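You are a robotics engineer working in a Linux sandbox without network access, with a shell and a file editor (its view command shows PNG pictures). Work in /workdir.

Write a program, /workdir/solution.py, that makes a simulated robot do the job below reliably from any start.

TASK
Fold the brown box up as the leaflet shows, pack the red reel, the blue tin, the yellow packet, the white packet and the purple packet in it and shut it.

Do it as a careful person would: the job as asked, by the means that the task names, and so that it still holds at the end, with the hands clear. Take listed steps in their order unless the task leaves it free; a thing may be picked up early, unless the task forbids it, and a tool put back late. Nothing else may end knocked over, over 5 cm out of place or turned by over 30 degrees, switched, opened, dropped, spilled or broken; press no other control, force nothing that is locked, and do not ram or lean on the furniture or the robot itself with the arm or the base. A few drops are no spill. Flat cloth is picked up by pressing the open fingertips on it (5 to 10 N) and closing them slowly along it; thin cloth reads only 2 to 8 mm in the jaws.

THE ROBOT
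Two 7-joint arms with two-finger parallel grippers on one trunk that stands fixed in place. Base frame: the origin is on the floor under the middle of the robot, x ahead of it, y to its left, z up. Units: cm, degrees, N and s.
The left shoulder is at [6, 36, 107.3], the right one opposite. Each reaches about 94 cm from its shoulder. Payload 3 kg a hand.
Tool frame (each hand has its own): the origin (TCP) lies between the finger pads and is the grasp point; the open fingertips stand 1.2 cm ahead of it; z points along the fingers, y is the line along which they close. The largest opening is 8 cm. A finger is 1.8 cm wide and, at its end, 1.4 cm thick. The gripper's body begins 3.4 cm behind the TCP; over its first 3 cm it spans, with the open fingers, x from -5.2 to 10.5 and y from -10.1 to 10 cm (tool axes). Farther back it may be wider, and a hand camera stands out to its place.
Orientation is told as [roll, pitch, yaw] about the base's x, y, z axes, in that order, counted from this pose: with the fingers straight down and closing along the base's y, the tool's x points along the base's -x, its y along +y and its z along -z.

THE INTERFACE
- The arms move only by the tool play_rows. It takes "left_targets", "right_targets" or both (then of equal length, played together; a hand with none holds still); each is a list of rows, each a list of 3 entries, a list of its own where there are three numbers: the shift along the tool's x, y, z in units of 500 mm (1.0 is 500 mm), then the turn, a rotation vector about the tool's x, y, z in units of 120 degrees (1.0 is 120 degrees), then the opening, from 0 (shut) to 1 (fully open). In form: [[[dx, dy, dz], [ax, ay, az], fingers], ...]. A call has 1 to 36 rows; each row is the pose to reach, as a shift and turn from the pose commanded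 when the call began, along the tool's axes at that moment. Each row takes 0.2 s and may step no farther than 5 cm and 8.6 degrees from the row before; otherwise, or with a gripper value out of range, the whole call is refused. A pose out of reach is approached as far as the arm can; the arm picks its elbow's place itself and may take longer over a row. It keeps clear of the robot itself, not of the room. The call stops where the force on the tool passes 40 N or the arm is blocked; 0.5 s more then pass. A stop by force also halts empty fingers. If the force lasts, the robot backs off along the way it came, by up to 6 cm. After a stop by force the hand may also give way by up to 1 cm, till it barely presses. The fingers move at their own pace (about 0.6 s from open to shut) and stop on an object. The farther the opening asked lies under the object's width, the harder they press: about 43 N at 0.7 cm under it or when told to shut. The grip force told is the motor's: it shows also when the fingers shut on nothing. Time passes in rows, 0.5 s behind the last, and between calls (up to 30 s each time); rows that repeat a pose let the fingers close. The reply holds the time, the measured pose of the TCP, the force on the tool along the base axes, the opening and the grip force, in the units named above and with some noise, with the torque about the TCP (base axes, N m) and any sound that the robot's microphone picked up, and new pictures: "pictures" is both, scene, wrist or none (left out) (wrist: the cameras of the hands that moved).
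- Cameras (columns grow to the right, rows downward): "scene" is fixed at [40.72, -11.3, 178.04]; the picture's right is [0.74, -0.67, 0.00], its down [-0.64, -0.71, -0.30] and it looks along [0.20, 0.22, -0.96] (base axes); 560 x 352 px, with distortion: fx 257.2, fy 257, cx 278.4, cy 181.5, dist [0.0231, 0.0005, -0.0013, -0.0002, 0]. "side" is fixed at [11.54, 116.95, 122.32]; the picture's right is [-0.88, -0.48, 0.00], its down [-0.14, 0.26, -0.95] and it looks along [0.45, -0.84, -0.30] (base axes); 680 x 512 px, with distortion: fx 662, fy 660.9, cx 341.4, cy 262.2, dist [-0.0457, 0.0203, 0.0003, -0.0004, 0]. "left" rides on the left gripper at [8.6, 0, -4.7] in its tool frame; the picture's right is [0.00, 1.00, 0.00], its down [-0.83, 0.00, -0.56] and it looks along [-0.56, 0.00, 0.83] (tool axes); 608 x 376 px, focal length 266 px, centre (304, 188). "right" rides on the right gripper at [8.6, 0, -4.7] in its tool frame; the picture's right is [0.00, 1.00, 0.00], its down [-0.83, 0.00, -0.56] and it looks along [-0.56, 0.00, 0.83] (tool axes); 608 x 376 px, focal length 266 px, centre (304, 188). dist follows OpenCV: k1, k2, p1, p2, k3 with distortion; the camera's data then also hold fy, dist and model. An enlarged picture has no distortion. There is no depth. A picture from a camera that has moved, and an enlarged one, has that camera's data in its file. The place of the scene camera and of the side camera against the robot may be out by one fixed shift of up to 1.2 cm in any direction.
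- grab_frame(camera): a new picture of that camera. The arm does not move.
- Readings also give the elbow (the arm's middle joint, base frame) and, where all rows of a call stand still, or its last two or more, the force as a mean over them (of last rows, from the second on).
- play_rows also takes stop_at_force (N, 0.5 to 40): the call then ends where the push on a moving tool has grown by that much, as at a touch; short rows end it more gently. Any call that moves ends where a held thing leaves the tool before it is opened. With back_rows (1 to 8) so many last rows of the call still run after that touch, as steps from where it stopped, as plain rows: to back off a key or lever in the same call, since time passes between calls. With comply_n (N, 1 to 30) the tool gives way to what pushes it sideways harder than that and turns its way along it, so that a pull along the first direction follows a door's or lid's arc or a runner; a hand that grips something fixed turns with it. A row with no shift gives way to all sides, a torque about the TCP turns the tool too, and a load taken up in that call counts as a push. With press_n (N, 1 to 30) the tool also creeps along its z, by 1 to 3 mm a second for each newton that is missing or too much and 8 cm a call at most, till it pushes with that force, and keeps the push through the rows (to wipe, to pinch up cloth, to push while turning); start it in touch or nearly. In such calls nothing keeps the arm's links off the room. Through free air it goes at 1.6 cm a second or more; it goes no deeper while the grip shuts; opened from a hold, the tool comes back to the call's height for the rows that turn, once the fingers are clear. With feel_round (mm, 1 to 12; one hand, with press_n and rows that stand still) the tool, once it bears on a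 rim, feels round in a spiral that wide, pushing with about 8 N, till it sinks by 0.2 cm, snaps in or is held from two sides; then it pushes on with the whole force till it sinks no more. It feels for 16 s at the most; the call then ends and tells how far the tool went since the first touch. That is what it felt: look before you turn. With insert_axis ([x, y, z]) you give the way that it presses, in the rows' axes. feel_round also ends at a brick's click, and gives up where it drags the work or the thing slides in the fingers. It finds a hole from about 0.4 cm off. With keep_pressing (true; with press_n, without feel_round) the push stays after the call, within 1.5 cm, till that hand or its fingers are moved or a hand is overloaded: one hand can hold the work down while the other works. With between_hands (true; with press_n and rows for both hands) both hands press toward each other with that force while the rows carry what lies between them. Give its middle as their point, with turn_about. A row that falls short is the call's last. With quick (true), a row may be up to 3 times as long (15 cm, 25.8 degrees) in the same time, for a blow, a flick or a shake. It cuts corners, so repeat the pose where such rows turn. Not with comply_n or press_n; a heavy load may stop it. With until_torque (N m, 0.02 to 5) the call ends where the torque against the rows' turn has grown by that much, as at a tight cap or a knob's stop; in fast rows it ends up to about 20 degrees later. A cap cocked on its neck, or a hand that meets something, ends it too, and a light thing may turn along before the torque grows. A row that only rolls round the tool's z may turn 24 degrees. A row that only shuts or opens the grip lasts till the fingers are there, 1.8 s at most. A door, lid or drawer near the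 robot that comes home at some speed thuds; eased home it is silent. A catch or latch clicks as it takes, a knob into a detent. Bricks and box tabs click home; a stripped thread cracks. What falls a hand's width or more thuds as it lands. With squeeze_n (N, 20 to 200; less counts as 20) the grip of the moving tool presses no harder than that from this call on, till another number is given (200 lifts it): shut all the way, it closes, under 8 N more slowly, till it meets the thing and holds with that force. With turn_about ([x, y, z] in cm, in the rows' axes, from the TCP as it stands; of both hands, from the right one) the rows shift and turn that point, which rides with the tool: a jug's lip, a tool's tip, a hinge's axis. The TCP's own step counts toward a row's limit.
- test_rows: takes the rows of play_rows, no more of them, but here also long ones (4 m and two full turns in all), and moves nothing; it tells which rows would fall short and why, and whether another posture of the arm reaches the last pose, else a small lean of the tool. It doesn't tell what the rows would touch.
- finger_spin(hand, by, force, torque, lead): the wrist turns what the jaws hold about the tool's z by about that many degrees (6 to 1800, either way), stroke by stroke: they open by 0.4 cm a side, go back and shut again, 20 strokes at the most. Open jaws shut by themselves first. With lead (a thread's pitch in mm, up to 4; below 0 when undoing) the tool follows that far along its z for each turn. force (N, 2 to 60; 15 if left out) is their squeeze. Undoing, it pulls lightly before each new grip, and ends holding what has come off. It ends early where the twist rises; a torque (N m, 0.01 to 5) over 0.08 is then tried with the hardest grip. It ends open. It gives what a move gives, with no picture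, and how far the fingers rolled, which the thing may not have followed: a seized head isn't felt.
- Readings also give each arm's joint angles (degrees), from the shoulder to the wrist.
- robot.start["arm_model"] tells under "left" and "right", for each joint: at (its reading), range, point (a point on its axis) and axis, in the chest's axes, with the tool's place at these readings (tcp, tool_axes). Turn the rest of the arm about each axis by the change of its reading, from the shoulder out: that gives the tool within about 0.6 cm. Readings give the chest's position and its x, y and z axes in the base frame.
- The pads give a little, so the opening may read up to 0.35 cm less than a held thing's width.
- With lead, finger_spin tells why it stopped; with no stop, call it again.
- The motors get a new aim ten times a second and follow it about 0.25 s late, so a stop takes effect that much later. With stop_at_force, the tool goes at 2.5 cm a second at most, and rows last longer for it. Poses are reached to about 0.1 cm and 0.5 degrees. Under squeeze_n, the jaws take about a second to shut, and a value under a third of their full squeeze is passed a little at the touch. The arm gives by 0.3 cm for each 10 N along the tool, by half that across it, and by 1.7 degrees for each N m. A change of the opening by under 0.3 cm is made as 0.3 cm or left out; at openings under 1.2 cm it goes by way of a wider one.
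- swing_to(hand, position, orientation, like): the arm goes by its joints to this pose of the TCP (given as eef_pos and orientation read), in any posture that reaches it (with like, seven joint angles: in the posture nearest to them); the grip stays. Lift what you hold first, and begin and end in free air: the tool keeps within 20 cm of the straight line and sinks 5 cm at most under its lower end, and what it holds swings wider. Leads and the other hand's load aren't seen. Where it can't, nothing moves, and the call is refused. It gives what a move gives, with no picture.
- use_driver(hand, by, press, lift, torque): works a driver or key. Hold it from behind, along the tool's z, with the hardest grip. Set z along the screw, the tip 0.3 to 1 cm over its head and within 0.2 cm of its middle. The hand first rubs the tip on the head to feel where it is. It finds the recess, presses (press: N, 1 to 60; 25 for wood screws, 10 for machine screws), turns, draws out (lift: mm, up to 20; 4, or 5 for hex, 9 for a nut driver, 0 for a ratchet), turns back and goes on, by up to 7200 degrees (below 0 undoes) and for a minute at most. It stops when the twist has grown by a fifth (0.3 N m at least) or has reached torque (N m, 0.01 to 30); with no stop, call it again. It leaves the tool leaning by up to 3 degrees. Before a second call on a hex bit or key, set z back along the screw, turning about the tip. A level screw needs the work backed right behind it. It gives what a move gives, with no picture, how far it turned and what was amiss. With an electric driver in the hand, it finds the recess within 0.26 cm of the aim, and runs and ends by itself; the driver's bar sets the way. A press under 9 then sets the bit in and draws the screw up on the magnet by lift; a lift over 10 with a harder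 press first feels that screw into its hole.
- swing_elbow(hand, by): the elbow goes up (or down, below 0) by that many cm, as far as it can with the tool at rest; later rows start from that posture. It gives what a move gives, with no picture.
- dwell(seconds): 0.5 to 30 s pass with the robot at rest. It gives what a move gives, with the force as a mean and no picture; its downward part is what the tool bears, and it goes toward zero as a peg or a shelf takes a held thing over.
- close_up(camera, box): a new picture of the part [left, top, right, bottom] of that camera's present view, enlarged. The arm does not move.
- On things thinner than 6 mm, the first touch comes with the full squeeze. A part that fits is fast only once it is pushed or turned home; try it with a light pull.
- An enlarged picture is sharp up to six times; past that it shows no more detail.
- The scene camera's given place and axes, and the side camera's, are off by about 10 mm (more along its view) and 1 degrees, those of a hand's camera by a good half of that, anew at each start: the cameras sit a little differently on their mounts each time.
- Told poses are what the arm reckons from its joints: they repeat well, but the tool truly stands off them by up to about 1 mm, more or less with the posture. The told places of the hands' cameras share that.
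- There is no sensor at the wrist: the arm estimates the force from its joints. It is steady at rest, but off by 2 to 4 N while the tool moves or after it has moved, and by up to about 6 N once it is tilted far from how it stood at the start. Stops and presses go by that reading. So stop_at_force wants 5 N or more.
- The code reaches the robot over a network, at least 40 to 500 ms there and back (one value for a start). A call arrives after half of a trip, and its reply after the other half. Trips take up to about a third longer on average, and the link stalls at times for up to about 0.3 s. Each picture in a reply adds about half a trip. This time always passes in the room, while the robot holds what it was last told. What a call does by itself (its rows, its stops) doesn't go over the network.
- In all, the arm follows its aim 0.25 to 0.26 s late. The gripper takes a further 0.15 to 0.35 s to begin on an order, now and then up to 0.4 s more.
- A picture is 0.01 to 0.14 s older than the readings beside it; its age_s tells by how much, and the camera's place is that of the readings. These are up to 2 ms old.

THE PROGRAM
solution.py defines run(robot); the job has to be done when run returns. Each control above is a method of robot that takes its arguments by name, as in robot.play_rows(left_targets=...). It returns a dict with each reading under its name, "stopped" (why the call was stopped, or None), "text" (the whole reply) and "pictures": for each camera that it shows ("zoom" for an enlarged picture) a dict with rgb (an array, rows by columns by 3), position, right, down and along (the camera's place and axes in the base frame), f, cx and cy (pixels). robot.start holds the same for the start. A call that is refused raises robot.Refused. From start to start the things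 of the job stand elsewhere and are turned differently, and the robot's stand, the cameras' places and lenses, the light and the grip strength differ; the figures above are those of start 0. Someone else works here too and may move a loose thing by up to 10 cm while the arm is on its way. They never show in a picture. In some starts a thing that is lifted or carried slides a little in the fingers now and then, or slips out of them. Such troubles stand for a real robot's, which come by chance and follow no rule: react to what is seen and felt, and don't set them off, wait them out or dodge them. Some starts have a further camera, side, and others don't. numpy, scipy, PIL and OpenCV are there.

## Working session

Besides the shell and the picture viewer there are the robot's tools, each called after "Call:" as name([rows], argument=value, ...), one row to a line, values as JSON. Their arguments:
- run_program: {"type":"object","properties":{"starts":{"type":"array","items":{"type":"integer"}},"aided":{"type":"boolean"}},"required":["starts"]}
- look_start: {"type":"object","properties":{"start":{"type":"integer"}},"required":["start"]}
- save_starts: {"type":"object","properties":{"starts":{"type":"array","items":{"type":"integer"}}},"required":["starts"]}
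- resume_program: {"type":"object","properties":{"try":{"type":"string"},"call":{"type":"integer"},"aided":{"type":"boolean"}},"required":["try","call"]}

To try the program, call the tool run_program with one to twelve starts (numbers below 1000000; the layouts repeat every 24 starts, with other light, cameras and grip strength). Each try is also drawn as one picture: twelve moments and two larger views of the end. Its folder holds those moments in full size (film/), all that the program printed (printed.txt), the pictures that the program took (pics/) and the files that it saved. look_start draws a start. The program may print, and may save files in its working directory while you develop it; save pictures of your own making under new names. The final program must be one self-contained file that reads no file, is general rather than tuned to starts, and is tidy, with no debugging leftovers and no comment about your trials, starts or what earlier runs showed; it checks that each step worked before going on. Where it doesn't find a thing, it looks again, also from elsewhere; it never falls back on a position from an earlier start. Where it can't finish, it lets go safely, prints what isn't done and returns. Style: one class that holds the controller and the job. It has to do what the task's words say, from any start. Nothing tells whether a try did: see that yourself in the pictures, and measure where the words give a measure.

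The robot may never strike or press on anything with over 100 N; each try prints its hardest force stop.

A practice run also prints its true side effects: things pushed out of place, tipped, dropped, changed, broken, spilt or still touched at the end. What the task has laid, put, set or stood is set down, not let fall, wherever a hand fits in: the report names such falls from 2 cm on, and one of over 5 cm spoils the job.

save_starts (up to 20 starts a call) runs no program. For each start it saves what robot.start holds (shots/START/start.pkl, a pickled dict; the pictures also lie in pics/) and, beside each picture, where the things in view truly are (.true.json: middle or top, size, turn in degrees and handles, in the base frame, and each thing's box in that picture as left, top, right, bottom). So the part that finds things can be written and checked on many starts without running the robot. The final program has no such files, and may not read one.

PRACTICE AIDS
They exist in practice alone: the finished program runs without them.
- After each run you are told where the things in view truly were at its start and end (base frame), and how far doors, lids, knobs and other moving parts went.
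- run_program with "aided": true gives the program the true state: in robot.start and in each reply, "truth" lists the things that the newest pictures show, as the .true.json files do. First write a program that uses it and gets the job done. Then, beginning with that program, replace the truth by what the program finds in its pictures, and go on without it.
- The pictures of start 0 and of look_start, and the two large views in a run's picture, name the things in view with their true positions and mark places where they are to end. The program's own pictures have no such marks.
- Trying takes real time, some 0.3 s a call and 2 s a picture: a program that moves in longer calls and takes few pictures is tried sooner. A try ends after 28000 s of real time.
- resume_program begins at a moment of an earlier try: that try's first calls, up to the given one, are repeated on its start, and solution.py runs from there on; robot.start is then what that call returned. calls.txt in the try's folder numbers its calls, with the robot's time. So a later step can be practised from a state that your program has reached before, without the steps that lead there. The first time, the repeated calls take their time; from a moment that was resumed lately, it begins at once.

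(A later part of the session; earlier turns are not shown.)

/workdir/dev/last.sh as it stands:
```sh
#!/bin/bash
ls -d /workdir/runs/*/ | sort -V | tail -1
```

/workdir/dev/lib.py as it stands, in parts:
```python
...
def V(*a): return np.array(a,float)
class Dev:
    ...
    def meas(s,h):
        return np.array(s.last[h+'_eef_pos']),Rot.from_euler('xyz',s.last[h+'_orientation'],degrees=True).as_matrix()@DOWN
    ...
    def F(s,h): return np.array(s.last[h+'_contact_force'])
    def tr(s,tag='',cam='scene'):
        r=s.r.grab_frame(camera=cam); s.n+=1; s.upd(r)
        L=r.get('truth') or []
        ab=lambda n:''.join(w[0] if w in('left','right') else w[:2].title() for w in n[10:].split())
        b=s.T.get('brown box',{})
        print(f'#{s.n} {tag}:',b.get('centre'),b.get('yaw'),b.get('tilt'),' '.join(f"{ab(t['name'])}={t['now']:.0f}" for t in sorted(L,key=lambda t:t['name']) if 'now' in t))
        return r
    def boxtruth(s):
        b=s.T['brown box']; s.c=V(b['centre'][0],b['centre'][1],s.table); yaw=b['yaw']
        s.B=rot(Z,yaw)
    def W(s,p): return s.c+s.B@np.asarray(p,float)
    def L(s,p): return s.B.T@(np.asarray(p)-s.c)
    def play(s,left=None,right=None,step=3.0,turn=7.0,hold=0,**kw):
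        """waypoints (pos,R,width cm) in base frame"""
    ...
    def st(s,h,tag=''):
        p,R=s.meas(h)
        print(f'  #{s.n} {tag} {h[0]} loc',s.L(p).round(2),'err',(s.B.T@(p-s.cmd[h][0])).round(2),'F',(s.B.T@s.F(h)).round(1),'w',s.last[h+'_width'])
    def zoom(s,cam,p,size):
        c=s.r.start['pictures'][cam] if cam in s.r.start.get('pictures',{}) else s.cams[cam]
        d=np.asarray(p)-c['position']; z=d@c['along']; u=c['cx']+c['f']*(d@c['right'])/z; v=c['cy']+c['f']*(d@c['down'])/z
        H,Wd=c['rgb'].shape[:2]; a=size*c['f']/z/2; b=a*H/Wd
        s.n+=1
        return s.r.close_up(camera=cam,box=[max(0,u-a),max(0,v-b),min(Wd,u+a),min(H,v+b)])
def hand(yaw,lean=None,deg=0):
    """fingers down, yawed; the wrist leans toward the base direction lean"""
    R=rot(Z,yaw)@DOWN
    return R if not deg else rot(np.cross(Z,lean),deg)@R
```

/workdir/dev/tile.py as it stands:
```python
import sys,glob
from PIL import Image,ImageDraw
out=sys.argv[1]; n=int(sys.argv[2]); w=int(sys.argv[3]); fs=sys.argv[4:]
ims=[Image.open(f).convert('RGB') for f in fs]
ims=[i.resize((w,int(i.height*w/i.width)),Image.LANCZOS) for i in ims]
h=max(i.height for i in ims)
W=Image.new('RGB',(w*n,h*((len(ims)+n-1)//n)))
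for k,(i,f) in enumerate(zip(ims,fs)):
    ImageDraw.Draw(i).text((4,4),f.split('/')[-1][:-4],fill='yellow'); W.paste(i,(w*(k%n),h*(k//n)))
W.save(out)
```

Call:
run_program(starts=[0], aided=true)

```text
start 0: the program ran to its end; ended at 154 s after 36 calls; force stops 0; side effects: none; picture: runs/008_start0/film.png
truly, at the start (base frame, cm): brown box middle [69.6, 10.1, 74.1], turned 175.0 degrees; red reel middle [62.9, 38.1, 74.9], turned 107.0 degrees; brown box inside top [69.6, 10.0, 74.3], turned 175.0 degrees; blue tin middle [69.4, 46.6, 74.9], turned -63.0 degrees; yellow packet middle [90.2, 44.8, 74.9], turned -4.0 degrees; white packet middle [72.2, -33.8, 74.8], turned 98.0 degrees; purple packet middle [60.4, -32.3, 74.9], turned 20.0 degrees; brown box right front ear middle [57.8, 22.4, 74.1], turned to -0.0 degrees (shut 90.0, open 0.0); brown box inner wall middle [71.1, 27.3, 74.1], turned to -0.0 degrees (shut 90.0, open 0.0); brown box wall top middle [70.8, 24.4, 74.1], turned to -0.0 degrees (shut 90.0, open 0.0); brown box front wall middle [70.6, 21.4, 74.1], turned to -0.0 degrees (shut 90.0, open 0.0); brown box right side middle [56.8, 11.2, 74.1], turned to 0.0 degrees (shut 90.0, open 0.0); brown box right lid wing middle [56.0, -11.2, 74.1], turned to 0.0 degrees (shut 90.0, open 0.0); brown box right back ear middle [55.9, 0.0, 74.1], turned to 0.0 degrees (shut 90.0, open 0.0); brown box left front ear middle [83.3, 20.3, 74.1], turned to -0.0 degrees (shut 90.0, open 0.0); brown box lid middle [67.7, -11.9, 74.1], turned to 0.0 degrees (shut 90.0, open 0.0)
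truly, at the end (base frame, cm): brown box middle [69.6, 10.1, 74.1], turned 175.0 degrees; red reel middle [62.9, 38.1, 74.9], turned 107.0 degrees; brown box inside top [69.6, 10.0, 74.3], turned 175.0 degrees; blue tin middle [69.4, 46.6, 74.9], turned -63.0 degrees; yellow packet middle [90.2, 44.8, 74.9], turned -4.0 degrees; white packet middle [72.2, -33.8, 74.8], turned 98.0 degrees; purple packet middle [60.4, -32.3, 74.9], turned 20.0 degrees; brown box right side middle [56.8, 11.2, 74.1], turned to 0.0 degrees (shut 90.0, open 0.0); brown box lid flap middle [66.8, -22.2, 74.1], turned to 0.0 degrees (shut 90.0, open 0.0); brown box right back ear middle [55.9, 0.0, 74.1], turned to 0.0 degrees (shut 90.0, open 0.0); brown box right lid wing middle [56.0, -11.2, 74.1], turned to 0.0 degrees (shut 90.0, open 0.0); brown box lid middle [67.7, -11.9, 74.1], turned to 0.0 degrees (shut 90.0, open 0.0); brown box back wall middle [68.6, -1.1, 74.1], turned to -0.0 degrees (shut 90.0, open 0.0); brown box right front ear middle [57.8, 22.4, 74.1], turned to -0.0 degrees (shut 90.0, open 0.0); brown box front wall middle [70.6, 21.4, 74.1], turned to -0.0 degrees (shut 90.0, open 0.0); brown box wall top middle [70.8, 24.4, 74.1], turned to -0.0 degrees (shut 90.0, open 0.0)
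truly, parts that move: brown box right front ear turns from 90 (shut) to 0 (open) degrees: -0 at the start, -0 to -0 on the way, -0 at the end; brown box inner wall turns from 90 (shut) to 0 (open) degrees: -0 at the start, -0 to -0 on the way, -0 at the end; brown box wall top turns from 90 (shut) to 0 (open) degrees: -0 at the start, -0 to -0 on the way, -0 at the end; brown box front wall turns from 90 (shut) to 0 (open) degrees: -0 at the start, -0 to -0 on the way, -0 at the end; brown box right side turns from 90 (shut) to 0 (open) degrees: 0 at the start, 0 to 0 on the way, 0 at the end; brown box right lid wing turns from 90 (shut) to 0 (open) degrees: 0 at the start, 0 to 0 on the way, 0 at the end; brown box right back ear turns from 90 (shut) to 0 (open) degrees: 0 at the start, 0 to 0 on the way, 0 at the end; brown box left front ear turns from 90 (shut) to 0 (open) degrees: -0 at the start, -0 to -0 on the way, -0 at the end
```

```bash
cd /workdir; R=$(dev/last.sh); cat $R/log.txt | cut -c1-260
```

```text
  #4 ! right hand out of reach, approached as far as the arm can: row 25 (row 25: the arm would meet the other arm; short by 0.7 cm and 0.0 degrees) | stopped in row 25 (right hand): the force on the tool changed by as much as was asked (hand on the other arm)
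(-90, 0) (90, 0, 0) sep 10.1 [59.98, -4.13, 83.95] [0.0, -0.1, 90.0] [-13.7, 45.4, 48.3, 107.2, -44.9, 48.7, -32.0]
  #7 ! stopped in row 28 (right hand): the force on the tool changed by as much as was asked (hand on the other arm); the commanded pose now lies on the row's line, as far along as the tool got
(-90, 0) (90, 20, 0) sep 7.9 [60.06, -1.93, 84.05] [0.2, -20.1, 90.1] [-21.7, 49.8, 52.4, 112.5, -37.0, 30.7, -41.9]
  #10 ! stopped in row 19 (right hand): the force on the tool changed by as much as was asked (hand on the other arm); the commanded pose now lies on the row's line, as far along as the tool got
(-90, 0) (0, 0, 0) sep 14.6 [60.04, -8.56, 83.96] [-0.1, 0.1, 0.0] [-20.0, 43.2, 49.7, 112.0, -45.6, 47.0, 55.6]
  #14 ! stopped in row 32 (right hand): the force on the tool changed by as much as was asked (hand on the other arm); the commanded pose now lies on the row's line, as far along as the tool got
(-90, 20) (90, 20, 0) sep 5.5 [59.98, 0.45, 84.03] [-0.2, -19.9, 89.8] [-26.8, 62.7, 63.0, 108.0, -57.7, 40.1, -28.6]
(-90, 20) (90, 20, -8) sep 2.1 [51.97, 3.9, 84.01] [0.0, -20.4, 89.9] [-25.1, 57.8, 62.7, 118.2, -61.8, 33.8, -17.1]
(-90, 20) (90, 20, 8) sep 2.0 [68.04, 4.02, 83.94] [0.0, -19.8, 90.1] [-14.9, 70.2, 61.2, 85.3, -52.3, 48.5, -37.8]
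(-90, 20) (90, 20, 16) sep 1.9 [75.98, 4.11, 84.03] [0.0, -19.6, 90.2] [-3.2, 77.9, 59.5, 57.8, -46.7, 58.5, -50.0]
  #26 ! stopped in row 29 (right hand): the force on the tool changed by as much as was asked (hand on the other arm); the commanded pose now lies on the row's line, as far along as the tool got
(-90, 20) (90, 0, 0) sep 7.1 [60.02, -1.12, 84.06] [-0.1, -0.4, 89.9] [-17.8, 56.1, 59.3, 102.3, -57.4, 57.4, -24.7]
  #29 ! stopped in row 23 (right hand): the force on the tool changed by as much as was asked (hand on the other arm); the commanded pose now lies on the row's line, as far along as the tool got
(-90, 20) (0, 0, 0) sep 11.8 [59.99, -5.8, 83.94] [-0.1, 0.0, 0.0] [-31.6, 69.3, 73.2, 106.4, -73.6, 69.1, 68.6]
  #32 ! stopped in row 34 (right hand): the force on the tool changed by as much as was asked (hand on the other arm); the commanded pose now lies on the row's line, as far along as the tool got
(-90, 20) (45, 20, 0) sep 3.8 [60.05, 2.17, 83.99] [14.5, -14.1, 42.9] [-30.9, 81.3, 76.1, 104.2, -77.3, 55.6, 23.6]
  #35 ! stopped in row 35 (right hand): the force on the tool changed by as much as was asked (hand on the other arm); the commanded pose now lies on the row's line, as far along as the tool got
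(-90, 20) (90, 30, 0) sep 3.1 [59.95, 2.88, 84.03] [0.1, -29.8, 90.1] [-33.2, 83.2, 74.4, 106.2, -74.7, 45.4, -25.3]
```

```bash
cd /workdir; cat > dev/e1.py <<'E'
def run(robot):
    d=Dev(robot); d.boxtruth(); by=d.T['brown box']['yaw']-180
    RL=hand(by-90,d.B@-Y,20); RR=hand(by+90,d.B@Y,20)
    z0=1.2*np.cos(np.radians(20))+.9*np.sin(np.radians(20))
    pl=d.W([5,-6,z0+.3]); pr=d.W([15.5+1.4+0.6,4,z0])
    d.play(left=[(pl+V(0,0,8),RL,0)],right=[(pr+V(0,0,8),RR,0)])
    d.play(left=[(pl+V(0,0,.6),RL,0)],right=[(pr+V(0,0,.6),RR,0)],hold=2)
    d.play(right=[(pr-V(0,0,.5),RR,0)],step=0.15,stop_at_force=6); d.st('right','touch')
    zt=d.L(d.meas('right')[0])[2]+.05
    d.play(left=[(pl-V(0,0,.3),RL,0)],step=0.15,stop_at_force=8); d.st('left','touch')
    d.play(left=[(None,None,0)],hold=8,press_n=15,keep_pressing=True); d.st('left','press')
    d.tr('held')
    for x in (0.3,0.1,0,-0.1,-.2):
        d.play(right=[(d.W([16.9+x,4,zt]),RR,0)],hold=2); d.st('right',f'in {x}')
    d.zoom('side',d.W([15,3,1]),20)
    for a in (5,10,15,20,30,40,50,60):
        t=np.radians(a)
        d.play(right=[(d.W([10.15+5.1*np.cos(t)+1.4,4,zt+5.25*np.sin(t)]),RR,0)],step=0.2,hold=2); d.st('right',f'arc {a}')
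        if a in(10,20,40,60): d.tr()
    d.zoom('side',d.W([15,3,1]),20)
    d.st('left')
    for a in (90,110,130):
        t=np.radians(a); h=min(4,4.5*np.sin(t))
        d.play(right=[(d.W([10.15+h/np.tan(t)+1.4+.15,4,zt+h]),RR,0)],step=0.4,hold=2); d.st('right',f'arc {a}'); d.tr()
        d.play(right=[(d.W([17,4,zt+h]),RR,0)],step=0.6,hold=2); d.tr('released')
    robot.dwell(seconds=20); d.tr('later')
E
cat dev/lib.py dev/e1.py > solution.py
```

```text
(no output)
```

Call:
run_program(starts=[0], aided=true)

```text
start 0: the program ran to its end; ended at 77 s after 39 calls; force stops 0; side effects: parcel is still touched; picture: runs/009_start0/film.png
truly, at the start (base frame, cm): brown box middle [69.6, 10.1, 74.1], turned 175.0 degrees; red reel middle [62.9, 38.1, 74.9], turned 107.0 degrees; brown box inside top [69.6, 10.0, 74.3], turned 175.0 degrees; blue tin middle [69.4, 46.6, 74.9], turned -63.0 degrees; yellow packet middle [90.2, 44.8, 74.9], turned -4.0 degrees; white packet middle [72.2, -33.8, 74.8], turned 98.0 degrees; purple packet middle [60.4, -32.3, 74.9], turned 20.0 degrees; brown box right front ear middle [57.8, 22.4, 74.1], turned to -0.0 degrees (shut 90.0, open 0.0); brown box inner wall middle [71.1, 27.3, 74.1], turned to -0.0 degrees (shut 90.0, open 0.0); brown box wall top middle [70.8, 24.4, 74.1], turned to -0.0 degrees (shut 90.0, open 0.0); brown box front wall middle [70.6, 21.4, 74.1], turned to -0.0 degrees (shut 90.0, open 0.0); brown box right side middle [56.8, 11.2, 74.1], turned to 0.0 degrees (shut 90.0, open 0.0); brown box right lid wing middle [56.0, -11.2, 74.1], turned to 0.0 degrees (shut 90.0, open 0.0); brown box right back ear middle [55.9, 0.0, 74.1], turned to 0.0 degrees (shut 90.0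, open 0.0); brown box left front ear middle [83.3, 20.3, 74.1], turned to -0.0 degrees (shut 90.0, open 0.0); brown box lid middle [67.7, -11.9, 74.1], turned to 0.0 degrees (shut 90.0, open 0.0)
truly, at the end (base frame, cm): brown box middle [69.7, 10.0, 74.1], turned 175.0 degrees; red reel middle [62.9, 38.1, 74.9], turned 107.0 degrees; brown box inside top [69.7, 9.8, 74.3], turned 175.0 degrees; blue tin middle [69.4, 46.6, 74.9], turned -63.0 degrees; yellow packet middle [90.2, 44.8, 74.9], turned -4.0 degrees; white packet middle [72.2, -33.8, 74.8], turned 98.0 degrees; purple packet middle [60.4, -32.3, 74.9], turned 20.0 degrees; brown box front wall middle [70.7, 21.3, 74.1], turned to 0.0 degrees (shut 90.0, open 0.0); brown box right side middle [57.0, 11.1, 74.2], turned to 0.0 degrees (shut 90.0, open 0.0); brown box right front ear middle [57.9, 22.3, 74.2], turned to 0.0 degrees (shut 90.0, open 0.0); brown box wall top middle [71.0, 24.3, 74.2], turned to -0.0 degrees (shut 90.0, open 0.0); brown box right back ear middle [56.0, -0.1, 74.2], turned to 0.0 degrees (shut 90.0, open 0.0); brown box inner wall middle [71.2, 27.2, 74.2], turned to -0.0 degrees (shut 90.0, open 0.0); brown box back wall middle [68.8, -1.3, 74.1], turned to -0.0 degrees (shut 90.0, open 0.0); brown box left front ear middle [83.5, 20.1, 74.2], turned to -0.0 degrees (shut 90.0, open 0.0); brown box left side middle [82.5, 8.9, 74.2], turned to 0.0 degrees (shut 90.0, open 0.0)
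truly, parts that move: brown box right front ear turns from 90 (shut) to 0 (open) degrees: -0 at the start, -0 to -0 on the way, 0 at the end; brown box inner wall turns from 90 (shut) to 0 (open) degrees: -0 at the start, -0 to -0 on the way, -0 at the end; brown box wall top turns from 90 (shut) to 0 (open) degrees: -0 at the start, -0 to -0 on the way, -0 at the end; brown box front wall turns from 90 (shut) to 0 (open) degrees: -0 at the start, -0 to -0 on the way, 0 at the end; brown box right side turns from 90 (shut) to 0 (open) degrees: 0 at the start, 0 to 0 on the way, 0 at the end; brown box right lid wing turns from 90 (shut) to 0 (open) degrees: 0 at the start, 0 to 0 on the way, 0 at the end; brown box right back ear turns from 90 (shut) to 0 (open) degrees: 0 at the start, 0 to 0 on the way, 0 at the end; brown box left front ear turns from 90 (shut) to 0 (open) degrees: -0 at the start, -0 to -0 on the way, -0 at the end
```

```bash
cd /workdir; R=$(dev/last.sh); cat $R/log.txt | cut -c1-200;  python3 dev/tile.py dev/t.png 2 600 $R/pics/*zoom.png
```

```text
  #3 ! stopped in row 8 (right hand): the force on the tool changed by as much as was asked; the commanded pose now lies on the row's line, as far along as the tool got
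  #3 touch r loc [17.44  4.01  1.48] err [0. 0. 0.] F [ 0.3 -0.3 -0.3] w 0.0
  #4 ! stopped in row 6 (left hand): the force on the tool changed by as much as was asked; the commanded pose now lies on the row's line, as far along as the tool got
  #4 touch l loc [ 5.01 -6.    1.77] err [0. 0. 0.] F [0.2 1.  2.3] w 0.0
  #5 press l loc [ 4.91 -5.9   1.74] err [0. 0. 0.] F [ 3.  -3.1 14.1] w 0.0
#6 held: [69.7, 10.1, 74.1] 175.0 0 BaWa=0 FrWa=0 InWa=-0 lFrEa=0 lSi=0 rBaEa=0 rFrEa=0 rSi=0 WaTo=-0
  #7 in 0.3 r loc [17.24  3.99  1.52] err [ 0.04 -0.01 -0.01] F [ 0.8 -0.6  0.2] w 0.0
  #8 in 0.1 r loc [17.    4.03  1.54] err [0.   0.03 0.01] F [ 1.7 -1.1 -0.7] w 0.0
  #9 in 0 r loc [16.9   4.01  1.54] err [0.   0.01 0.01] F [ 1.1 -1.2 -1.1] w 0.0
  #10 in -0.1 r loc [16.78  3.98  1.56] err [-0.02 -0.02  0.03] F [ 1.3 -1.5 -1.1] w 0.0
  #11 in -0.2 r loc [16.68  3.99  1.57] err [-0.02 -0.01  0.04] F [ 0.6 -1.  -0.7] w 0.0
  #13 arc 5 r loc [16.57  3.97  2.02] err [-0.06 -0.03  0.03] F [ 0.3 -0.2 -1.7] w 0.0
  #14 arc 10 r loc [16.59  3.94  2.47] err [ 0.02 -0.06  0.03] F [-1.9 -0.2 -1.3] w 0.0
#15 : [69.7, 10.1, 74.1] 175.0 0 BaWa=0 FrWa=0 InWa=-0 lFrEa=0 lSi=0 rBaEa=0 rFrEa=0 rSi=0 WaTo=-0
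  #16 arc 15 r loc [16.48  3.96  2.91] err [ 0.   -0.04  0.02] F [-1.7  0.1 -1.5] w 0.0
  #17 arc 20 r loc [16.38  3.96  3.38] err [ 0.03 -0.04  0.05] F [-1.1 -0.5 -2.6] w 0.0
#18 : [69.7, 10.1, 74.1] 175.0 0 BaWa=0 FrWa=0 InWa=-0 lFrEa=0 lSi=0 rBaEa=0 rFrEa=0 rSi=0 WaTo=-0
  #19 arc 30 r loc [15.95  4.    4.16] err [-0.01 -0.    0.  ] F [-0.3 -0.8 -3.1] w 0.0
  #20 arc 40 r loc [15.49  3.97  4.96] err [ 0.04 -0.03  0.06] F [-0.5 -1.6 -2.9] w 0.0
#21 : [69.7, 10.1, 74.1] 175.0 0 BaWa=0 FrWa=0 InWa=-0 lFrEa=-0 lSi=0 rBaEa=0 rFrEa=0 rSi=0 WaTo=-0
  #22 arc 50 r loc [14.86  3.98  5.56] err [ 0.03 -0.02  0.01] F [ 1.2 -0.9 -1.4] w 0.0
  #23 arc 60 r loc [14.14  4.01  6.03] err [ 0.04  0.01 -0.05] F [ 1.2 -0.5 -0.9] w 0.0
#24 : [69.7, 10.1, 74.1] 175.0 0 BaWa=-0 FrWa=0 InWa=-0 lFrEa=-0 lSi=0 rBaEa=0 rFrEa=0 rSi=0 WaTo=-0
  #25  l loc [ 4.89 -5.89  1.74] err [-0.02  0.02  0.  ] F [ 3.  -2.9 14. ] w 0.0
  #26 arc 90 r loc [11.71  4.    5.56] err [ 0.01 -0.    0.03] F [ 2.6  0.  -0.8] w 0.0
#27 : [69.7, 10.0, 74.1] 175.0 0 BaWa=-0 FrWa=0 InWa=-0 lFrEa=-0 lSi=0 rBaEa=0 rFrEa=0 rSi=0 WaTo=-0
#29 released: [69.7, 10.0, 74.1] 175.0 0 BaWa=0 FrWa=0 InWa=-0 lFrEa=-0 lSi=0 rBaEa=0 rFrEa=0 rSi=0 WaTo=-0
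  #30 arc 110 r loc [10.22  4.03  5.5 ] err [-0.03  0.03 -0.03] F [ 1.4 -1.1 -0.2] w 0.0
#31 : [69.7, 10.0, 74.1] 175.0 0 BaWa=-0 FrWa=0 InWa=-0 lFrEa=-0 lSi=0 rBaEa=0 rFrEa=0 rSi=0 WaTo=-0
#33 released: [69.7, 10.0, 74.1] 175.0 0 BaWa=-0 FrWa=0 InWa=-0 lFrEa=-0 lSi=0 rBaEa=0 rFrEa=0 rSi=0 WaTo=-0
  #34 arc 130 r loc [8.83 3.99 4.96] err [ 0.02 -0.01 -0.02] F [ 0.7  0.3 -0.7] w 0.0
#35 : [69.7, 10.0, 74.1] 175.0 0 BaWa=-0 FrWa=0 InWa=-0 lFrEa=-0 lSi=0 rBaEa=0 rFrEa=0 rSi=0 WaTo=-0
#37 released: [69.7, 10.0, 74.1] 175.0 0 BaWa=-0 FrWa=0 InWa=-0 lFrEa=-0 lSi=0 rBaEa=0 rFrEa=0 rSi=0 WaTo=-0
#38 later: [69.7, 10.0, 74.1] 175.0 0 BaWa=-0 FrWa=0 InWa=-0 lFrEa=-0 lSi=0 rBaEa=0 rFrEa=0 rSi=0 WaTo=-0
```

View /workdir/dev/t.png

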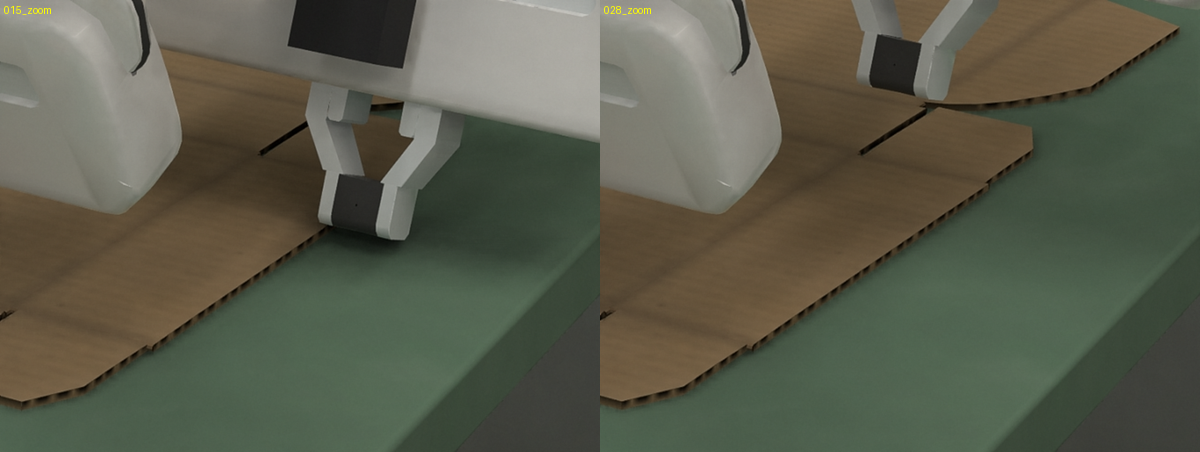

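```bash
cd /workdir; cat > dev/e1.py <<'E'
def run(robot):
    d=Dev(robot); d.boxtruth(); by=d.T['brown box']['yaw']-180
    RL=hand(by-90,d.B@-Y,20); RR=hand(by+90,d.B@Y,20)
    z0=1.2*np.cos(np.radians(20))+.9*np.sin(np.radians(20))
    pl=d.W([5,-4,z0+.3]); pr=d.W([15.5+1.4+0.6,3,z0])
    d.play(left=[(pl+V(0,0,8),RL,0)],right=[(pr+V(0,0,8),RR,0)])
    d.play(left=[(pl+V(0,0,.6),RL,0)],right=[(pr+V(0,0,.6),RR,0)],hold=2)
    d.play(right=[(pr-V(0,0,.5),RR,0)],step=0.15,stop_at_force=6); d.st('right','touch')
    zt=d.L(d.meas('right')[0])[2]-.02
    d.play(left=[(pl-V(0,0,.3),RL,0)],step=0.15,stop_at_force=8); d.st('left','touch')
    d.play(left=[(None,None,0)],hold=8,press_n=20,keep_pressing=True); d.st('left','press')
    d.tr('held'); d.boxtruth()
    for x in np.arange(17,16,-.1):
        d.play(right=[(d.W([x,3,zt]),RR,0)],hold=2); d.st('right',f'in {x:.1f}')
        if (d.B.T@d.F('right'))[0]>6: break
    d.zoom('side',d.W([15,3,1]),12)
    for a in (3,6,10,15,20,30,40,50,60):
        t=np.radians(a)
        d.play(right=[(d.W([x-5.35*(1-np.cos(t)),3,zt+5.35*np.sin(t)]),RR,0)],step=0.2,hold=2); d.st('right',f'arc {a}')
        if a in(3,10,20,40,60): d.tr()
    d.zoom('side',d.W([15,3,1]),20)
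    d.st('left')
    if d.T['brown box right side']['now']<5: return
    for a in (90,110,130):
        t=np.radians(a); h=min(4,4.5*np.sin(t))
        d.play(right=[(d.W([10.15+h/np.tan(t)+1.2+.15,3,zt+h]),RR,0)],step=0.4,hold=2); d.st('right',f'arc {a}'); d.tr()
        d.play(right=[(d.W([17,3,zt+h]),RR,0)],step=0.6,hold=2); d.tr('released')
    robot.dwell(seconds=20); d.tr('later')
E
cat dev/lib.py dev/e1.py > solution.py
```

```text
(no output)
```

Call:
run_program(starts=[0], aided=true)

```text
start 0: the program ran to its end; ended at 39 s after 30 calls; force stops 0; side effects: parcel is still touched; picture: runs/010_start0/film.png
truly, at the start (base frame, cm): brown box middle [69.6, 10.1, 74.1], turned 175.0 degrees; red reel middle [62.9, 38.1, 74.9], turned 107.0 degrees; brown box inside top [69.6, 10.0, 74.3], turned 175.0 degrees; blue tin middle [69.4, 46.6, 74.9], turned -63.0 degrees; yellow packet middle [90.2, 44.8, 74.9], turned -4.0 degrees; white packet middle [72.2, -33.8, 74.8], turned 98.0 degrees; purple packet middle [60.4, -32.3, 74.9], turned 20.0 degrees; brown box right front ear middle [57.8, 22.4, 74.1], turned to -0.0 degrees (shut 90.0, open 0.0); brown box inner wall middle [71.1, 27.3, 74.1], turned to -0.0 degrees (shut 90.0, open 0.0); brown box wall top middle [70.8, 24.4, 74.1], turned to -0.0 degrees (shut 90.0, open 0.0); brown box front wall middle [70.6, 21.4, 74.1], turned to -0.0 degrees (shut 90.0, open 0.0); brown box right side middle [56.8, 11.2, 74.1], turned to 0.0 degrees (shut 90.0, open 0.0); brown box right lid wing middle [56.0, -11.2, 74.1], turned to 0.0 degrees (shut 90.0, open 0.0); brown box right back ear middle [55.9, 0.0, 74.1], turned to 0.0 degrees (shut 90.0, open 0.0); brown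 box left front ear middle [83.3, 20.3, 74.1], turned to -0.0 degrees (shut 90.0, open 0.0); brown box lid middle [67.7, -11.9, 74.1], turned to 0.0 degrees (shut 90.0, open 0.0)
truly, at the end (base frame, cm): brown box middle [70.0, 10.0, 74.1], turned 176.0 degrees; red reel middle [62.9, 38.1, 74.9], turned 107.0 degrees; brown box inside top [70.0, 9.8, 74.3], turned 176.0 degrees; blue tin middle [69.4, 46.6, 74.9], turned -63.0 degrees; yellow packet middle [90.2, 44.8, 74.9], turned -4.0 degrees; white packet middle [72.2, -33.8, 74.8], turned 98.0 degrees; purple packet middle [60.4, -32.3, 74.9], turned 20.0 degrees; brown box right side middle [57.2, 11.0, 74.2], turned to 0.0 degrees (shut 90.0, open 0.0); brown box front wall middle [70.9, 21.3, 74.2], turned to 0.0 degrees (shut 90.0, open 0.0); brown box right back ear middle [56.3, -0.2, 74.2], turned to 0.0 degrees (shut 90.0, open 0.0); brown box right front ear middle [58.1, 22.2, 74.2], turned to 0.0 degrees (shut 90.0, open 0.0); brown box wall top middle [71.1, 24.3, 74.2], turned to -0.0 degrees (shut 90.0, open 0.0); brown box inner wall middle [71.3, 27.2, 74.2], turned to -0.0 degrees (shut 90.0, open 0.0); brown box back wall middle [69.1, -1.3, 74.1], turned to 0.0 degrees (shut 90.0, open 0.0); brown box left side middle [82.7, 9.0, 74.2], turned to 0.0 degrees (shut 90.0, open 0.0); brown box left front ear middle [83.6, 20.2, 74.2], turned to 0.0 degrees (shut 90.0, open 0.0)
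truly, parts that move: brown box right front ear turns from 90 (shut) to 0 (open) degrees: -0 at the start, -0 to -0 on the way, 0 at the end; brown box inner wall turns from 90 (shut) to 0 (open) degrees: -0 at the start, -0 to -0 on the way, -0 at the end; brown box wall top turns from 90 (shut) to 0 (open) degrees: -0 at the start, -0 to -0 on the way, -0 at the end; brown box front wall turns from 90 (shut) to 0 (open) degrees: -0 at the start, -0 to -0 on the way, 0 at the end; brown box right side turns from 90 (shut) to 0 (open) degrees: 0 at the start, 0 to 11.5 on the way, 0 at the end; brown box right lid wing turns from 90 (shut) to 0 (open) degrees: 0 at the start, 0 to 0 on the way, 0 at the end; brown box right back ear turns from 90 (shut) to 0 (open) degrees: 0 at the start, 0 to 0 on the way, 0 at the end; brown box left front ear turns from 90 (shut) to 0 (open) degrees: -0 at the start, -0 to -0 on the way, 0 at the end
```

```bash
cd /workdir; R=$(dev/last.sh); cat $R/log.txt | cut -c1-200;  python3 dev/tile.py dev/t.png 2 600 $R/pics/*zoom.png
```

```text
  #3 ! stopped in row 8 (right hand): the force on the tool changed by as much as was asked; the commanded pose now lies on the row's line, as far along as the tool got
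  #3 touch r loc [17.49  3.01  1.46] err [0. 0. 0.] F [-0.6 -0.3  0.9] w 0.0
  #4 ! stopped in row 6 (left hand): the force on the tool changed by as much as was asked; the commanded pose now lies on the row's line, as far along as the tool got
  #4 touch l loc [ 5.01 -3.99  1.76] err [0. 0. 0.] F [-0.5  0.6  2.6] w 0.0
  #5 press l loc [ 4.83 -3.88  1.74] err [0. 0. 0.] F [ 5.3 -5.4 19.3] w 0.0
#6 held: [69.7, 10.0, 74.1] 175.0 0 BaWa=0 FrWa=0 InWa=-0 lFrEa=0 lSi=0 rBaEa=0 rFrEa=0 rSi=0 WaTo=-0
  #7 in 17.0 r loc [17.03  2.99  1.47] err [ 0.03 -0.01  0.03] F [-0.2 -0.2  1.4] w 0.0
  #8 in 16.9 r loc [16.93  2.96  1.5 ] err [ 0.03 -0.04  0.06] F [ 0.4 -0.8 -0.2] w 0.0
  #9 in 16.8 r loc [16.81  2.99  1.48] err [ 0.01 -0.01  0.04] F [ 0.5 -0.6  0.5] w 0.0
  #10 in 16.7 r loc [16.72  2.98  1.5 ] err [ 0.02 -0.02  0.06] F [ 1.  -0.2 -0.6] w 0.0
  #11 in 16.6 r loc [16.66  2.96  1.5 ] err [ 0.06 -0.04  0.06] F [ 2.7  0.3 -0.5] w 0.0
  #12 in 16.5 r loc [16.64  2.96  1.5 ] err [ 0.14 -0.04  0.06] F [4.5 1.3 1.6] w 0.0
  #13 in 16.4 r loc [16.57  2.97  1.51] err [ 0.17 -0.03  0.07] F [5.4 1.1 2. ] w 0.0
  #14 in 16.3 r loc [16.51  2.99  1.52] err [ 0.21 -0.01  0.08] F [6.9 2.4 3. ] w 0.0
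  #16 arc 3 r loc [16.49  3.03  1.65] err [ 0.2   0.03 -0.07] F [ 4.2  3.  -0.9] w 0.0
#17 : [69.9, 10.0, 74.1] 175.0 0 BaWa=0 FrWa=0 InWa=-0 lFrEa=0 lSi=0 rBaEa=0 rFrEa=0 rSi=1 WaTo=-0
  #18 arc 6 r loc [16.44  3.01  1.89] err [ 0.17  0.01 -0.11] F [ 3.5  2.7 -2.3] w 0.0
  #19 arc 10 r loc [16.4   3.02  2.22] err [ 0.18  0.02 -0.15] F [ 3.4  2.4 -3.1] w 0.0
#20 : [69.9, 10.0, 74.1] 175.0 0 BaWa=0 FrWa=0 InWa=-0 lFrEa=0 lSi=0 rBaEa=0 rFrEa=0 rSi=8 WaTo=-0
  #21 arc 15 r loc [16.3   2.98  2.67] err [ 0.18 -0.02 -0.15] F [ 3.   1.8 -4. ] w 0.0
  #22 arc 20 r loc [16.03  2.97  3.3 ] err [ 0.05 -0.03  0.03] F [-0.9 -0.1 -0.9] w 0.0
#23 : [70.0, 10.0, 74.1] 176.0 0 BaWa=0 FrWa=0 InWa=-0 lFrEa=0 lSi=0 rBaEa=0 rFrEa=0 rSi=0 WaTo=-0
  #24 arc 30 r loc [15.64  2.97  4.17] err [ 0.06 -0.03  0.06] F [-0.3 -0.1 -2.7] w 0.0
  #25 arc 40 r loc [15.07  2.95  4.91] err [ 0.02 -0.05  0.03] F [ 0.3  0.8 -2.1] w 0.0
#26 : [70.0, 10.0, 74.1] 176.0 0 BaWa=0 FrWa=0 InWa=-0 lFrEa=0 lSi=0 rBaEa=0 rFrEa=0 rSi=0 WaTo=-0
  #27 arc 50 r loc [14.43  2.99  5.57] err [ 0.05 -0.01  0.03] F [ 1.6  0.6 -2.1] w 0.0
  #28 arc 60 r loc [13.69  2.92  6.13] err [ 0.06 -0.08  0.06] F [ 1.9  1.  -1.9] w 0.0
#29 : [70.0, 10.0, 74.1] 176.0 0 BaWa=0 FrWa=0 InWa=-0 lFrEa=0 lSi=0 rBaEa=0 rFrEa=0 rSi=0 WaTo=-0
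  #30  l loc [ 4.77 -3.94  1.73] err [-0.16  0.04 -0.01] F [ 0.9 -3.1 19.1] w 0.0
```

```bash
cd /workdir; cat > dev/e1.py <<'E'
def tipz(a): return 1.2*np.cos(np.radians(a))+.9*np.sin(np.radians(a))
def run(robot):
    d=Dev(robot); d.boxtruth(); by=d.T['brown box']['yaw']-180
    RL=hand(by-90,d.B@-Y,20); RR=hand(by+90,d.B@Y,10)
    pl=d.W([3,-4,tipz(20)+.3]); pr=d.W([15.5+1.4+0.6,3,tipz(10)])
    d.play(left=[(pl+V(0,0,8),RL,8)],right=[(pr+V(0,0,8),RR,0)])
    d.play(left=[(pl+V(0,0,.6),RL,8)],right=[(pr+V(0,0,.6),RR,0)],hold=2)
    d.play(right=[(pr-V(0,0,.5),RR,0)],step=0.15,stop_at_force=6); d.st('right','touch')
    zt=d.L(d.meas('right')[0])[2]-.04
    d.play(left=[(pl-V(0,0,.3),RL,8)],step=0.15,stop_at_force=8); d.st('left','touch')
    d.play(left=[(d.cmd['left'][0]-V(0,0,.6),RL,8)],step=.2,hold=2); d.st('left','press')
    d.tr('held'); d.boxtruth()
    for x in np.arange(16.8,16,-.1):
        d.play(right=[(d.W([x,3,zt]),RR,0)],hold=2); d.st('right',f'in {x:.1f}')
        if (d.B.T@d.F('right'))[0]>12: break
    for a in (6,12,20,30,40,50,60):
        t=np.radians(a); k=(5.35-(16.7-x))
        d.play(right=[(d.W([x-k*(1-np.cos(t)),3,zt+k*np.sin(t)]),RR,0)],step=0.2,hold=2); d.st('right',f'arc {a}')
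        if a in(12,30,60): d.tr()
    d.zoom('side',d.W([15,3,1]),20)
    d.st('left')
    if d.T['brown box right side']['now']<5: return
    d.play(left=[(d.cmd['left'][0]+V(0,0,1),RL,8)],step=.5) if 0 else 0
    for a in (90,110):
        t=np.radians(a); h=min(4,4.5*np.sin(t))
        d.play(right=[(d.W([10.15+h/np.tan(t)+1.2+.15,3,zt+h]),RR,0)],step=0.4,hold=2); d.st('right',f'arc {a}'); d.tr()
        d.play(right=[(d.W([17,3,zt+h]),RR,0)],step=0.6,hold=2); d.tr('released')
    robot.dwell(seconds=20); d.tr('later')
    d.zoom('side',d.W([15,3,1]),30)
E
cat dev/lib.py dev/e1.py > solution.py
```

```text
(no output)
```

Call:
run_program(starts=[0], aided=true)

```text
start 0: the program ran to its end; ended at 65 s after 37 calls; force stops 0; side effects: parcel is still touched; picture: runs/011_start0/film.png
truly, at the start (base frame, cm): brown box middle [69.6, 10.1, 74.1], turned 175.0 degrees; red reel middle [62.9, 38.1, 74.9], turned 107.0 degrees; brown box inside top [69.6, 10.0, 74.3], turned 175.0 degrees; blue tin middle [69.4, 46.6, 74.9], turned -63.0 degrees; yellow packet middle [90.2, 44.8, 74.9], turned -4.0 degrees; white packet middle [72.2, -33.8, 74.8], turned 98.0 degrees; purple packet middle [60.4, -32.3, 74.9], turned 20.0 degrees; brown box right front ear middle [57.8, 22.4, 74.1], turned to -0.0 degrees (shut 90.0, open 0.0); brown box inner wall middle [71.1, 27.3, 74.1], turned to -0.0 degrees (shut 90.0, open 0.0); brown box wall top middle [70.8, 24.4, 74.1], turned to -0.0 degrees (shut 90.0, open 0.0); brown box front wall middle [70.6, 21.4, 74.1], turned to -0.0 degrees (shut 90.0, open 0.0); brown box right side middle [56.8, 11.2, 74.1], turned to 0.0 degrees (shut 90.0, open 0.0); brown box right lid wing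 middle [56.0, -11.2, 74.1], turned to 0.0 degrees (shut 90.0, open 0.0); brown box right back ear middle [55.9, 0.0, 74.1], turned to 0.0 degrees (shut 90.0, open 0.0); brown box left front ear middle [83.3, 20.3, 74.1], turned to -0.0 degrees (shut 90.0, open 0.0); brown box lid middle [67.7, -11.9, 74.1], turned to 0.0 degrees (shut 90.0, open 0.0)
truly, at the end (base frame, cm): brown box middle [70.1, 10.3, 74.1], turned 177.0 degrees; red reel middle [62.9, 38.1, 74.9], turned 107.0 degrees; brown box inside top [70.1, 10.2, 74.3], turned 177.0 degrees; blue tin middle [69.4, 46.6, 74.9], turned -63.0 degrees; yellow packet middle [90.2, 44.8, 74.9], turned -4.0 degrees; white packet middle [72.2, -33.8, 74.8], turned 98.0 degrees; purple packet middle [60.4, -32.3, 74.9], turned 20.0 degrees; brown box front wall middle [70.7, 21.6, 74.2], turned to 0.0 degrees (shut 90.0, open 0.0); brown box right side middle [57.3, 11.1, 74.7], turned to 12.0 degrees (shut 90.0, open 0.0); brown box wall top middle [70.9, 24.6, 74.2], turned to -0.0 degrees (shut 90.0, open 0.0); brown box right front ear middle [58.0, 22.3, 74.7], turned to 0.0 degrees (shut 90.0, open 0.0); brown box right back ear middle [56.7, -0.2, 74.7], turned to 0.0 degrees (shut 90.0, open 0.0); brown box inner wall middle [71.1, 27.6, 74.2], turned to -0.0 degrees (shut 90.0, open 0.0); brown box back wall middle [69.4, -1.0, 74.1], turned to 0.0 degrees (shut 90.0, open 0.0); brown box left side middle [82.9, 9.6, 74.2], turned to 0.0 degrees (shut 90.0, open 0.0); brown box left front ear middle [83.5, 20.8, 74.2], turned to 0.0 degrees (shut 90.0, open 0.0)
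truly, parts that move: brown box right front ear turns from 90 (shut) to 0 (open) degrees: -0 at the start, -0 to -0 on the way, 0 at the end; brown box inner wall turns from 90 (shut) to 0 (open) degrees: -0 at the start, -0 to -0 on the way, -0 at the end; brown box wall top turns from 90 (shut) to 0 (open) degrees: -0 at the start, -0 to -0 on the way, -0 at the end; brown box front wall turns from 90 (shut) to 0 (open) degrees: -0 at the start, -0 to -0 on the way, 0 at the end; brown box right side turns from 90 (shut) to 0 (open) degrees: 0 at the start, 0 to 30.5 on the way, 12 at the end; brown box right lid wing turns from 90 (shut) to 0 (open) degrees: 0 at the start, 0 to 0 on the way, 0 at the end; brown box right back ear turns from 90 (shut) to 0 (open) degrees: 0 at the start, 0 to 0 on the way, 0 at the end; brown box left front ear turns from 90 (shut) to 0 (open) degrees: -0 at the start, -0 to -0 on the way, 0 at the end
```

```bash
cd /workdir; R=$(dev/last.sh); cat $R/log.txt | cut -c1-140;  python3 dev/tile.py dev/t.png 2 600 $R/pics/*zoom.png
```

```text
  #3 ! stopped in row 7 (right hand): the force on the tool changed by as much as was asked; the commanded pose now lies on the row's line, 
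  #3 touch r loc [17.45  3.    1.39] err [0. 0. 0.] F [-0.2 -1.3  0.3] w 0.0
  #4 touch l loc [ 2.93 -4.02  1.76] err [-0.07 -0.02  0.32] F [-0.3 -0.4  7.3] w 8.0
  #5 press l loc [ 2.91 -4.02  1.74] err [-0.09 -0.02  0.9 ] F [ 5.2 -1.  20.9] w 8.0
#6 held: [69.6, 10.1, 74.1] 175.0 0 BaWa=0 FrWa=0 InWa=-0 lFrEa=0 lSi=0 rBaEa=0 rFrEa=0 rSi=0 WaTo=-0
  #7 in 16.8 r loc [16.86  2.97  1.38] err [ 0.06 -0.03  0.03] F [ 0.4 -0.2  1.2] w 0.0
  #8 in 16.7 r loc [16.74  2.97  1.39] err [ 0.04 -0.03  0.04] F [ 0.7 -0.3 -0.4] w 0.0
  #9 in 16.6 r loc [16.7   2.94  1.38] err [ 0.1  -0.06  0.03] F [ 2.2 -1.4  1. ] w 0.0
  #10 in 16.5 r loc [16.69  2.94  1.38] err [ 0.19 -0.06  0.03] F [ 2.7 -1.9  1.2] w 0.0
  #11 in 16.4 r loc [16.6   2.96  1.37] err [ 0.2  -0.04  0.02] F [ 3.9 -2.2  0.6] w 0.0
  #12 in 16.3 r loc [16.56  2.98  1.37] err [ 0.26 -0.02  0.02] F [ 4.9 -2.5  0.9] w 0.0
  #13 in 16.2 r loc [16.53  2.96  1.38] err [ 0.33 -0.04  0.03] F [ 6.  -0.6  1.9] w 0.0
  #14 in 16.1 r loc [16.48  2.98  1.38] err [ 0.38 -0.02  0.03] F [ 7.  -1.4  2. ] w 0.0
  #15 in 16.0 r loc [16.41  3.01  1.39] err [0.41 0.01 0.04] F [8.7 0.6 2.8] w 0.0
  #16 arc 6 r loc [16.35  3.03  1.61] err [ 0.37  0.03 -0.23] F [ 7.9  0.2 -0.8] w 0.0
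  #17 arc 12 r loc [16.23  3.03  2.08] err [ 0.33  0.03 -0.24] F [ 6.7  0.9 -3. ] w 0.0
#18 : [69.9, 10.2, 74.1] 176.0 0 BaWa=0 FrWa=0 InWa=-0 lFrEa=0 lSi=0 rBaEa=0 rFrEa=0 rSi=8 WaTo=-0
  #19 arc 20 r loc [16.12  3.05  2.67] err [ 0.4   0.05 -0.27] F [ 6.4 -0.5 -4.6] w 0.0
  #20 arc 30 r loc [15.72  3.1   3.36] err [ 0.34  0.1  -0.31] F [ 6.6 -0.  -4.8] w 0.0
#21 : [70.1, 10.3, 74.1] 177.0 0 BaWa=0 FrWa=0 InWa=-0 lFrEa=0 lSi=0 rBaEa=0 rFrEa=0 rSi=20 WaTo=-0
  #22 arc 40 r loc [15.28  3.06  4.17] err [ 0.37  0.06 -0.17] F [ 8.7  1.3 -3. ] w 0.0
  #23 ! right hand out of reach, approached as far as the arm can: row 3 (row 3: the arm would meet the other arm; short by 0.4 cm and 0.0 d
  #23 arc 50 r loc [15.27  3.06  4.19] err [ 0.93  0.06 -0.72] F [ 8.5  1.4 -2.7] w 0.0
  #24 ! right hand out of reach, approached as far as the arm can: row 2 (row 2: the arm would meet the other arm; short by 0.3 cm and 0.0 d
  #24 arc 60 r loc [15.26  3.06  4.2 ] err [ 1.59  0.06 -1.18] F [ 8.8  1.2 -2.6] w 0.0
#25 : [70.1, 10.3, 74.1] 177.0 0 BaWa=0 FrWa=0 InWa=-0 lFrEa=0 lSi=0 rBaEa=0 rFrEa=0 rSi=30 WaTo=-0
  #26  l loc [ 2.63 -4.09  1.74] err [-0.37 -0.09  0.9 ] F [-5.4  1.  16.8] w 7.96
  #27 ! right hand out of reach, approached as far as the arm can: row 1 (row 1: the arm would meet the other arm; short by 0.4 cm and 0.0 d
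  #27 arc 90 r loc [15.25  3.06  4.21] err [ 3.75  0.06 -1.14] F [ 8.9  1.4 -2.3] w 0.0
#28 : [70.1, 10.3, 74.1] 177.0 0 BaWa=0 FrWa=0 InWa=-0 lFrEa=0 lSi=0 rBaEa=0 rFrEa=0 rSi=30 WaTo=-0
#30 released: [70.1, 10.3, 74.1] 177.0 0 BaWa=0 FrWa=0 InWa=-0 lFrEa=0 lSi=0 rBaEa=0 rFrEa=0 rSi=12 WaTo=-0
  #31 ! right hand out of reach, approached as far as the arm can: row 15 (row 15: the arm would meet the other arm; short by 0.3 cm and 0.0
  #31 arc 110 r loc [14.95  2.96  4.37] err [ 4.9  -0.04 -0.98] F [ 1.7 -0.9 -0.4] w 0.0
#32 : [70.1, 10.3, 74.1] 177.0 0 BaWa=0 FrWa=0 InWa=-0 lFrEa=0 lSi=0 rBaEa=0 rFrEa=0 rSi=12 WaTo=-0
#34 released: [70.1, 10.3, 74.1] 177.0 0 BaWa=0 FrWa=0 InWa=-0 lFrEa=0 lSi=0 rBaEa=0 rFrEa=0 rSi=12 WaTo=-0
#35 later: [70.1, 10.3, 74.1] 177.0 0 BaWa=0 FrWa=0 InWa=-0 lFrEa=0 lSi=0 rBaEa=0 rFrEa=0 rSi=12 WaTo=-0
```

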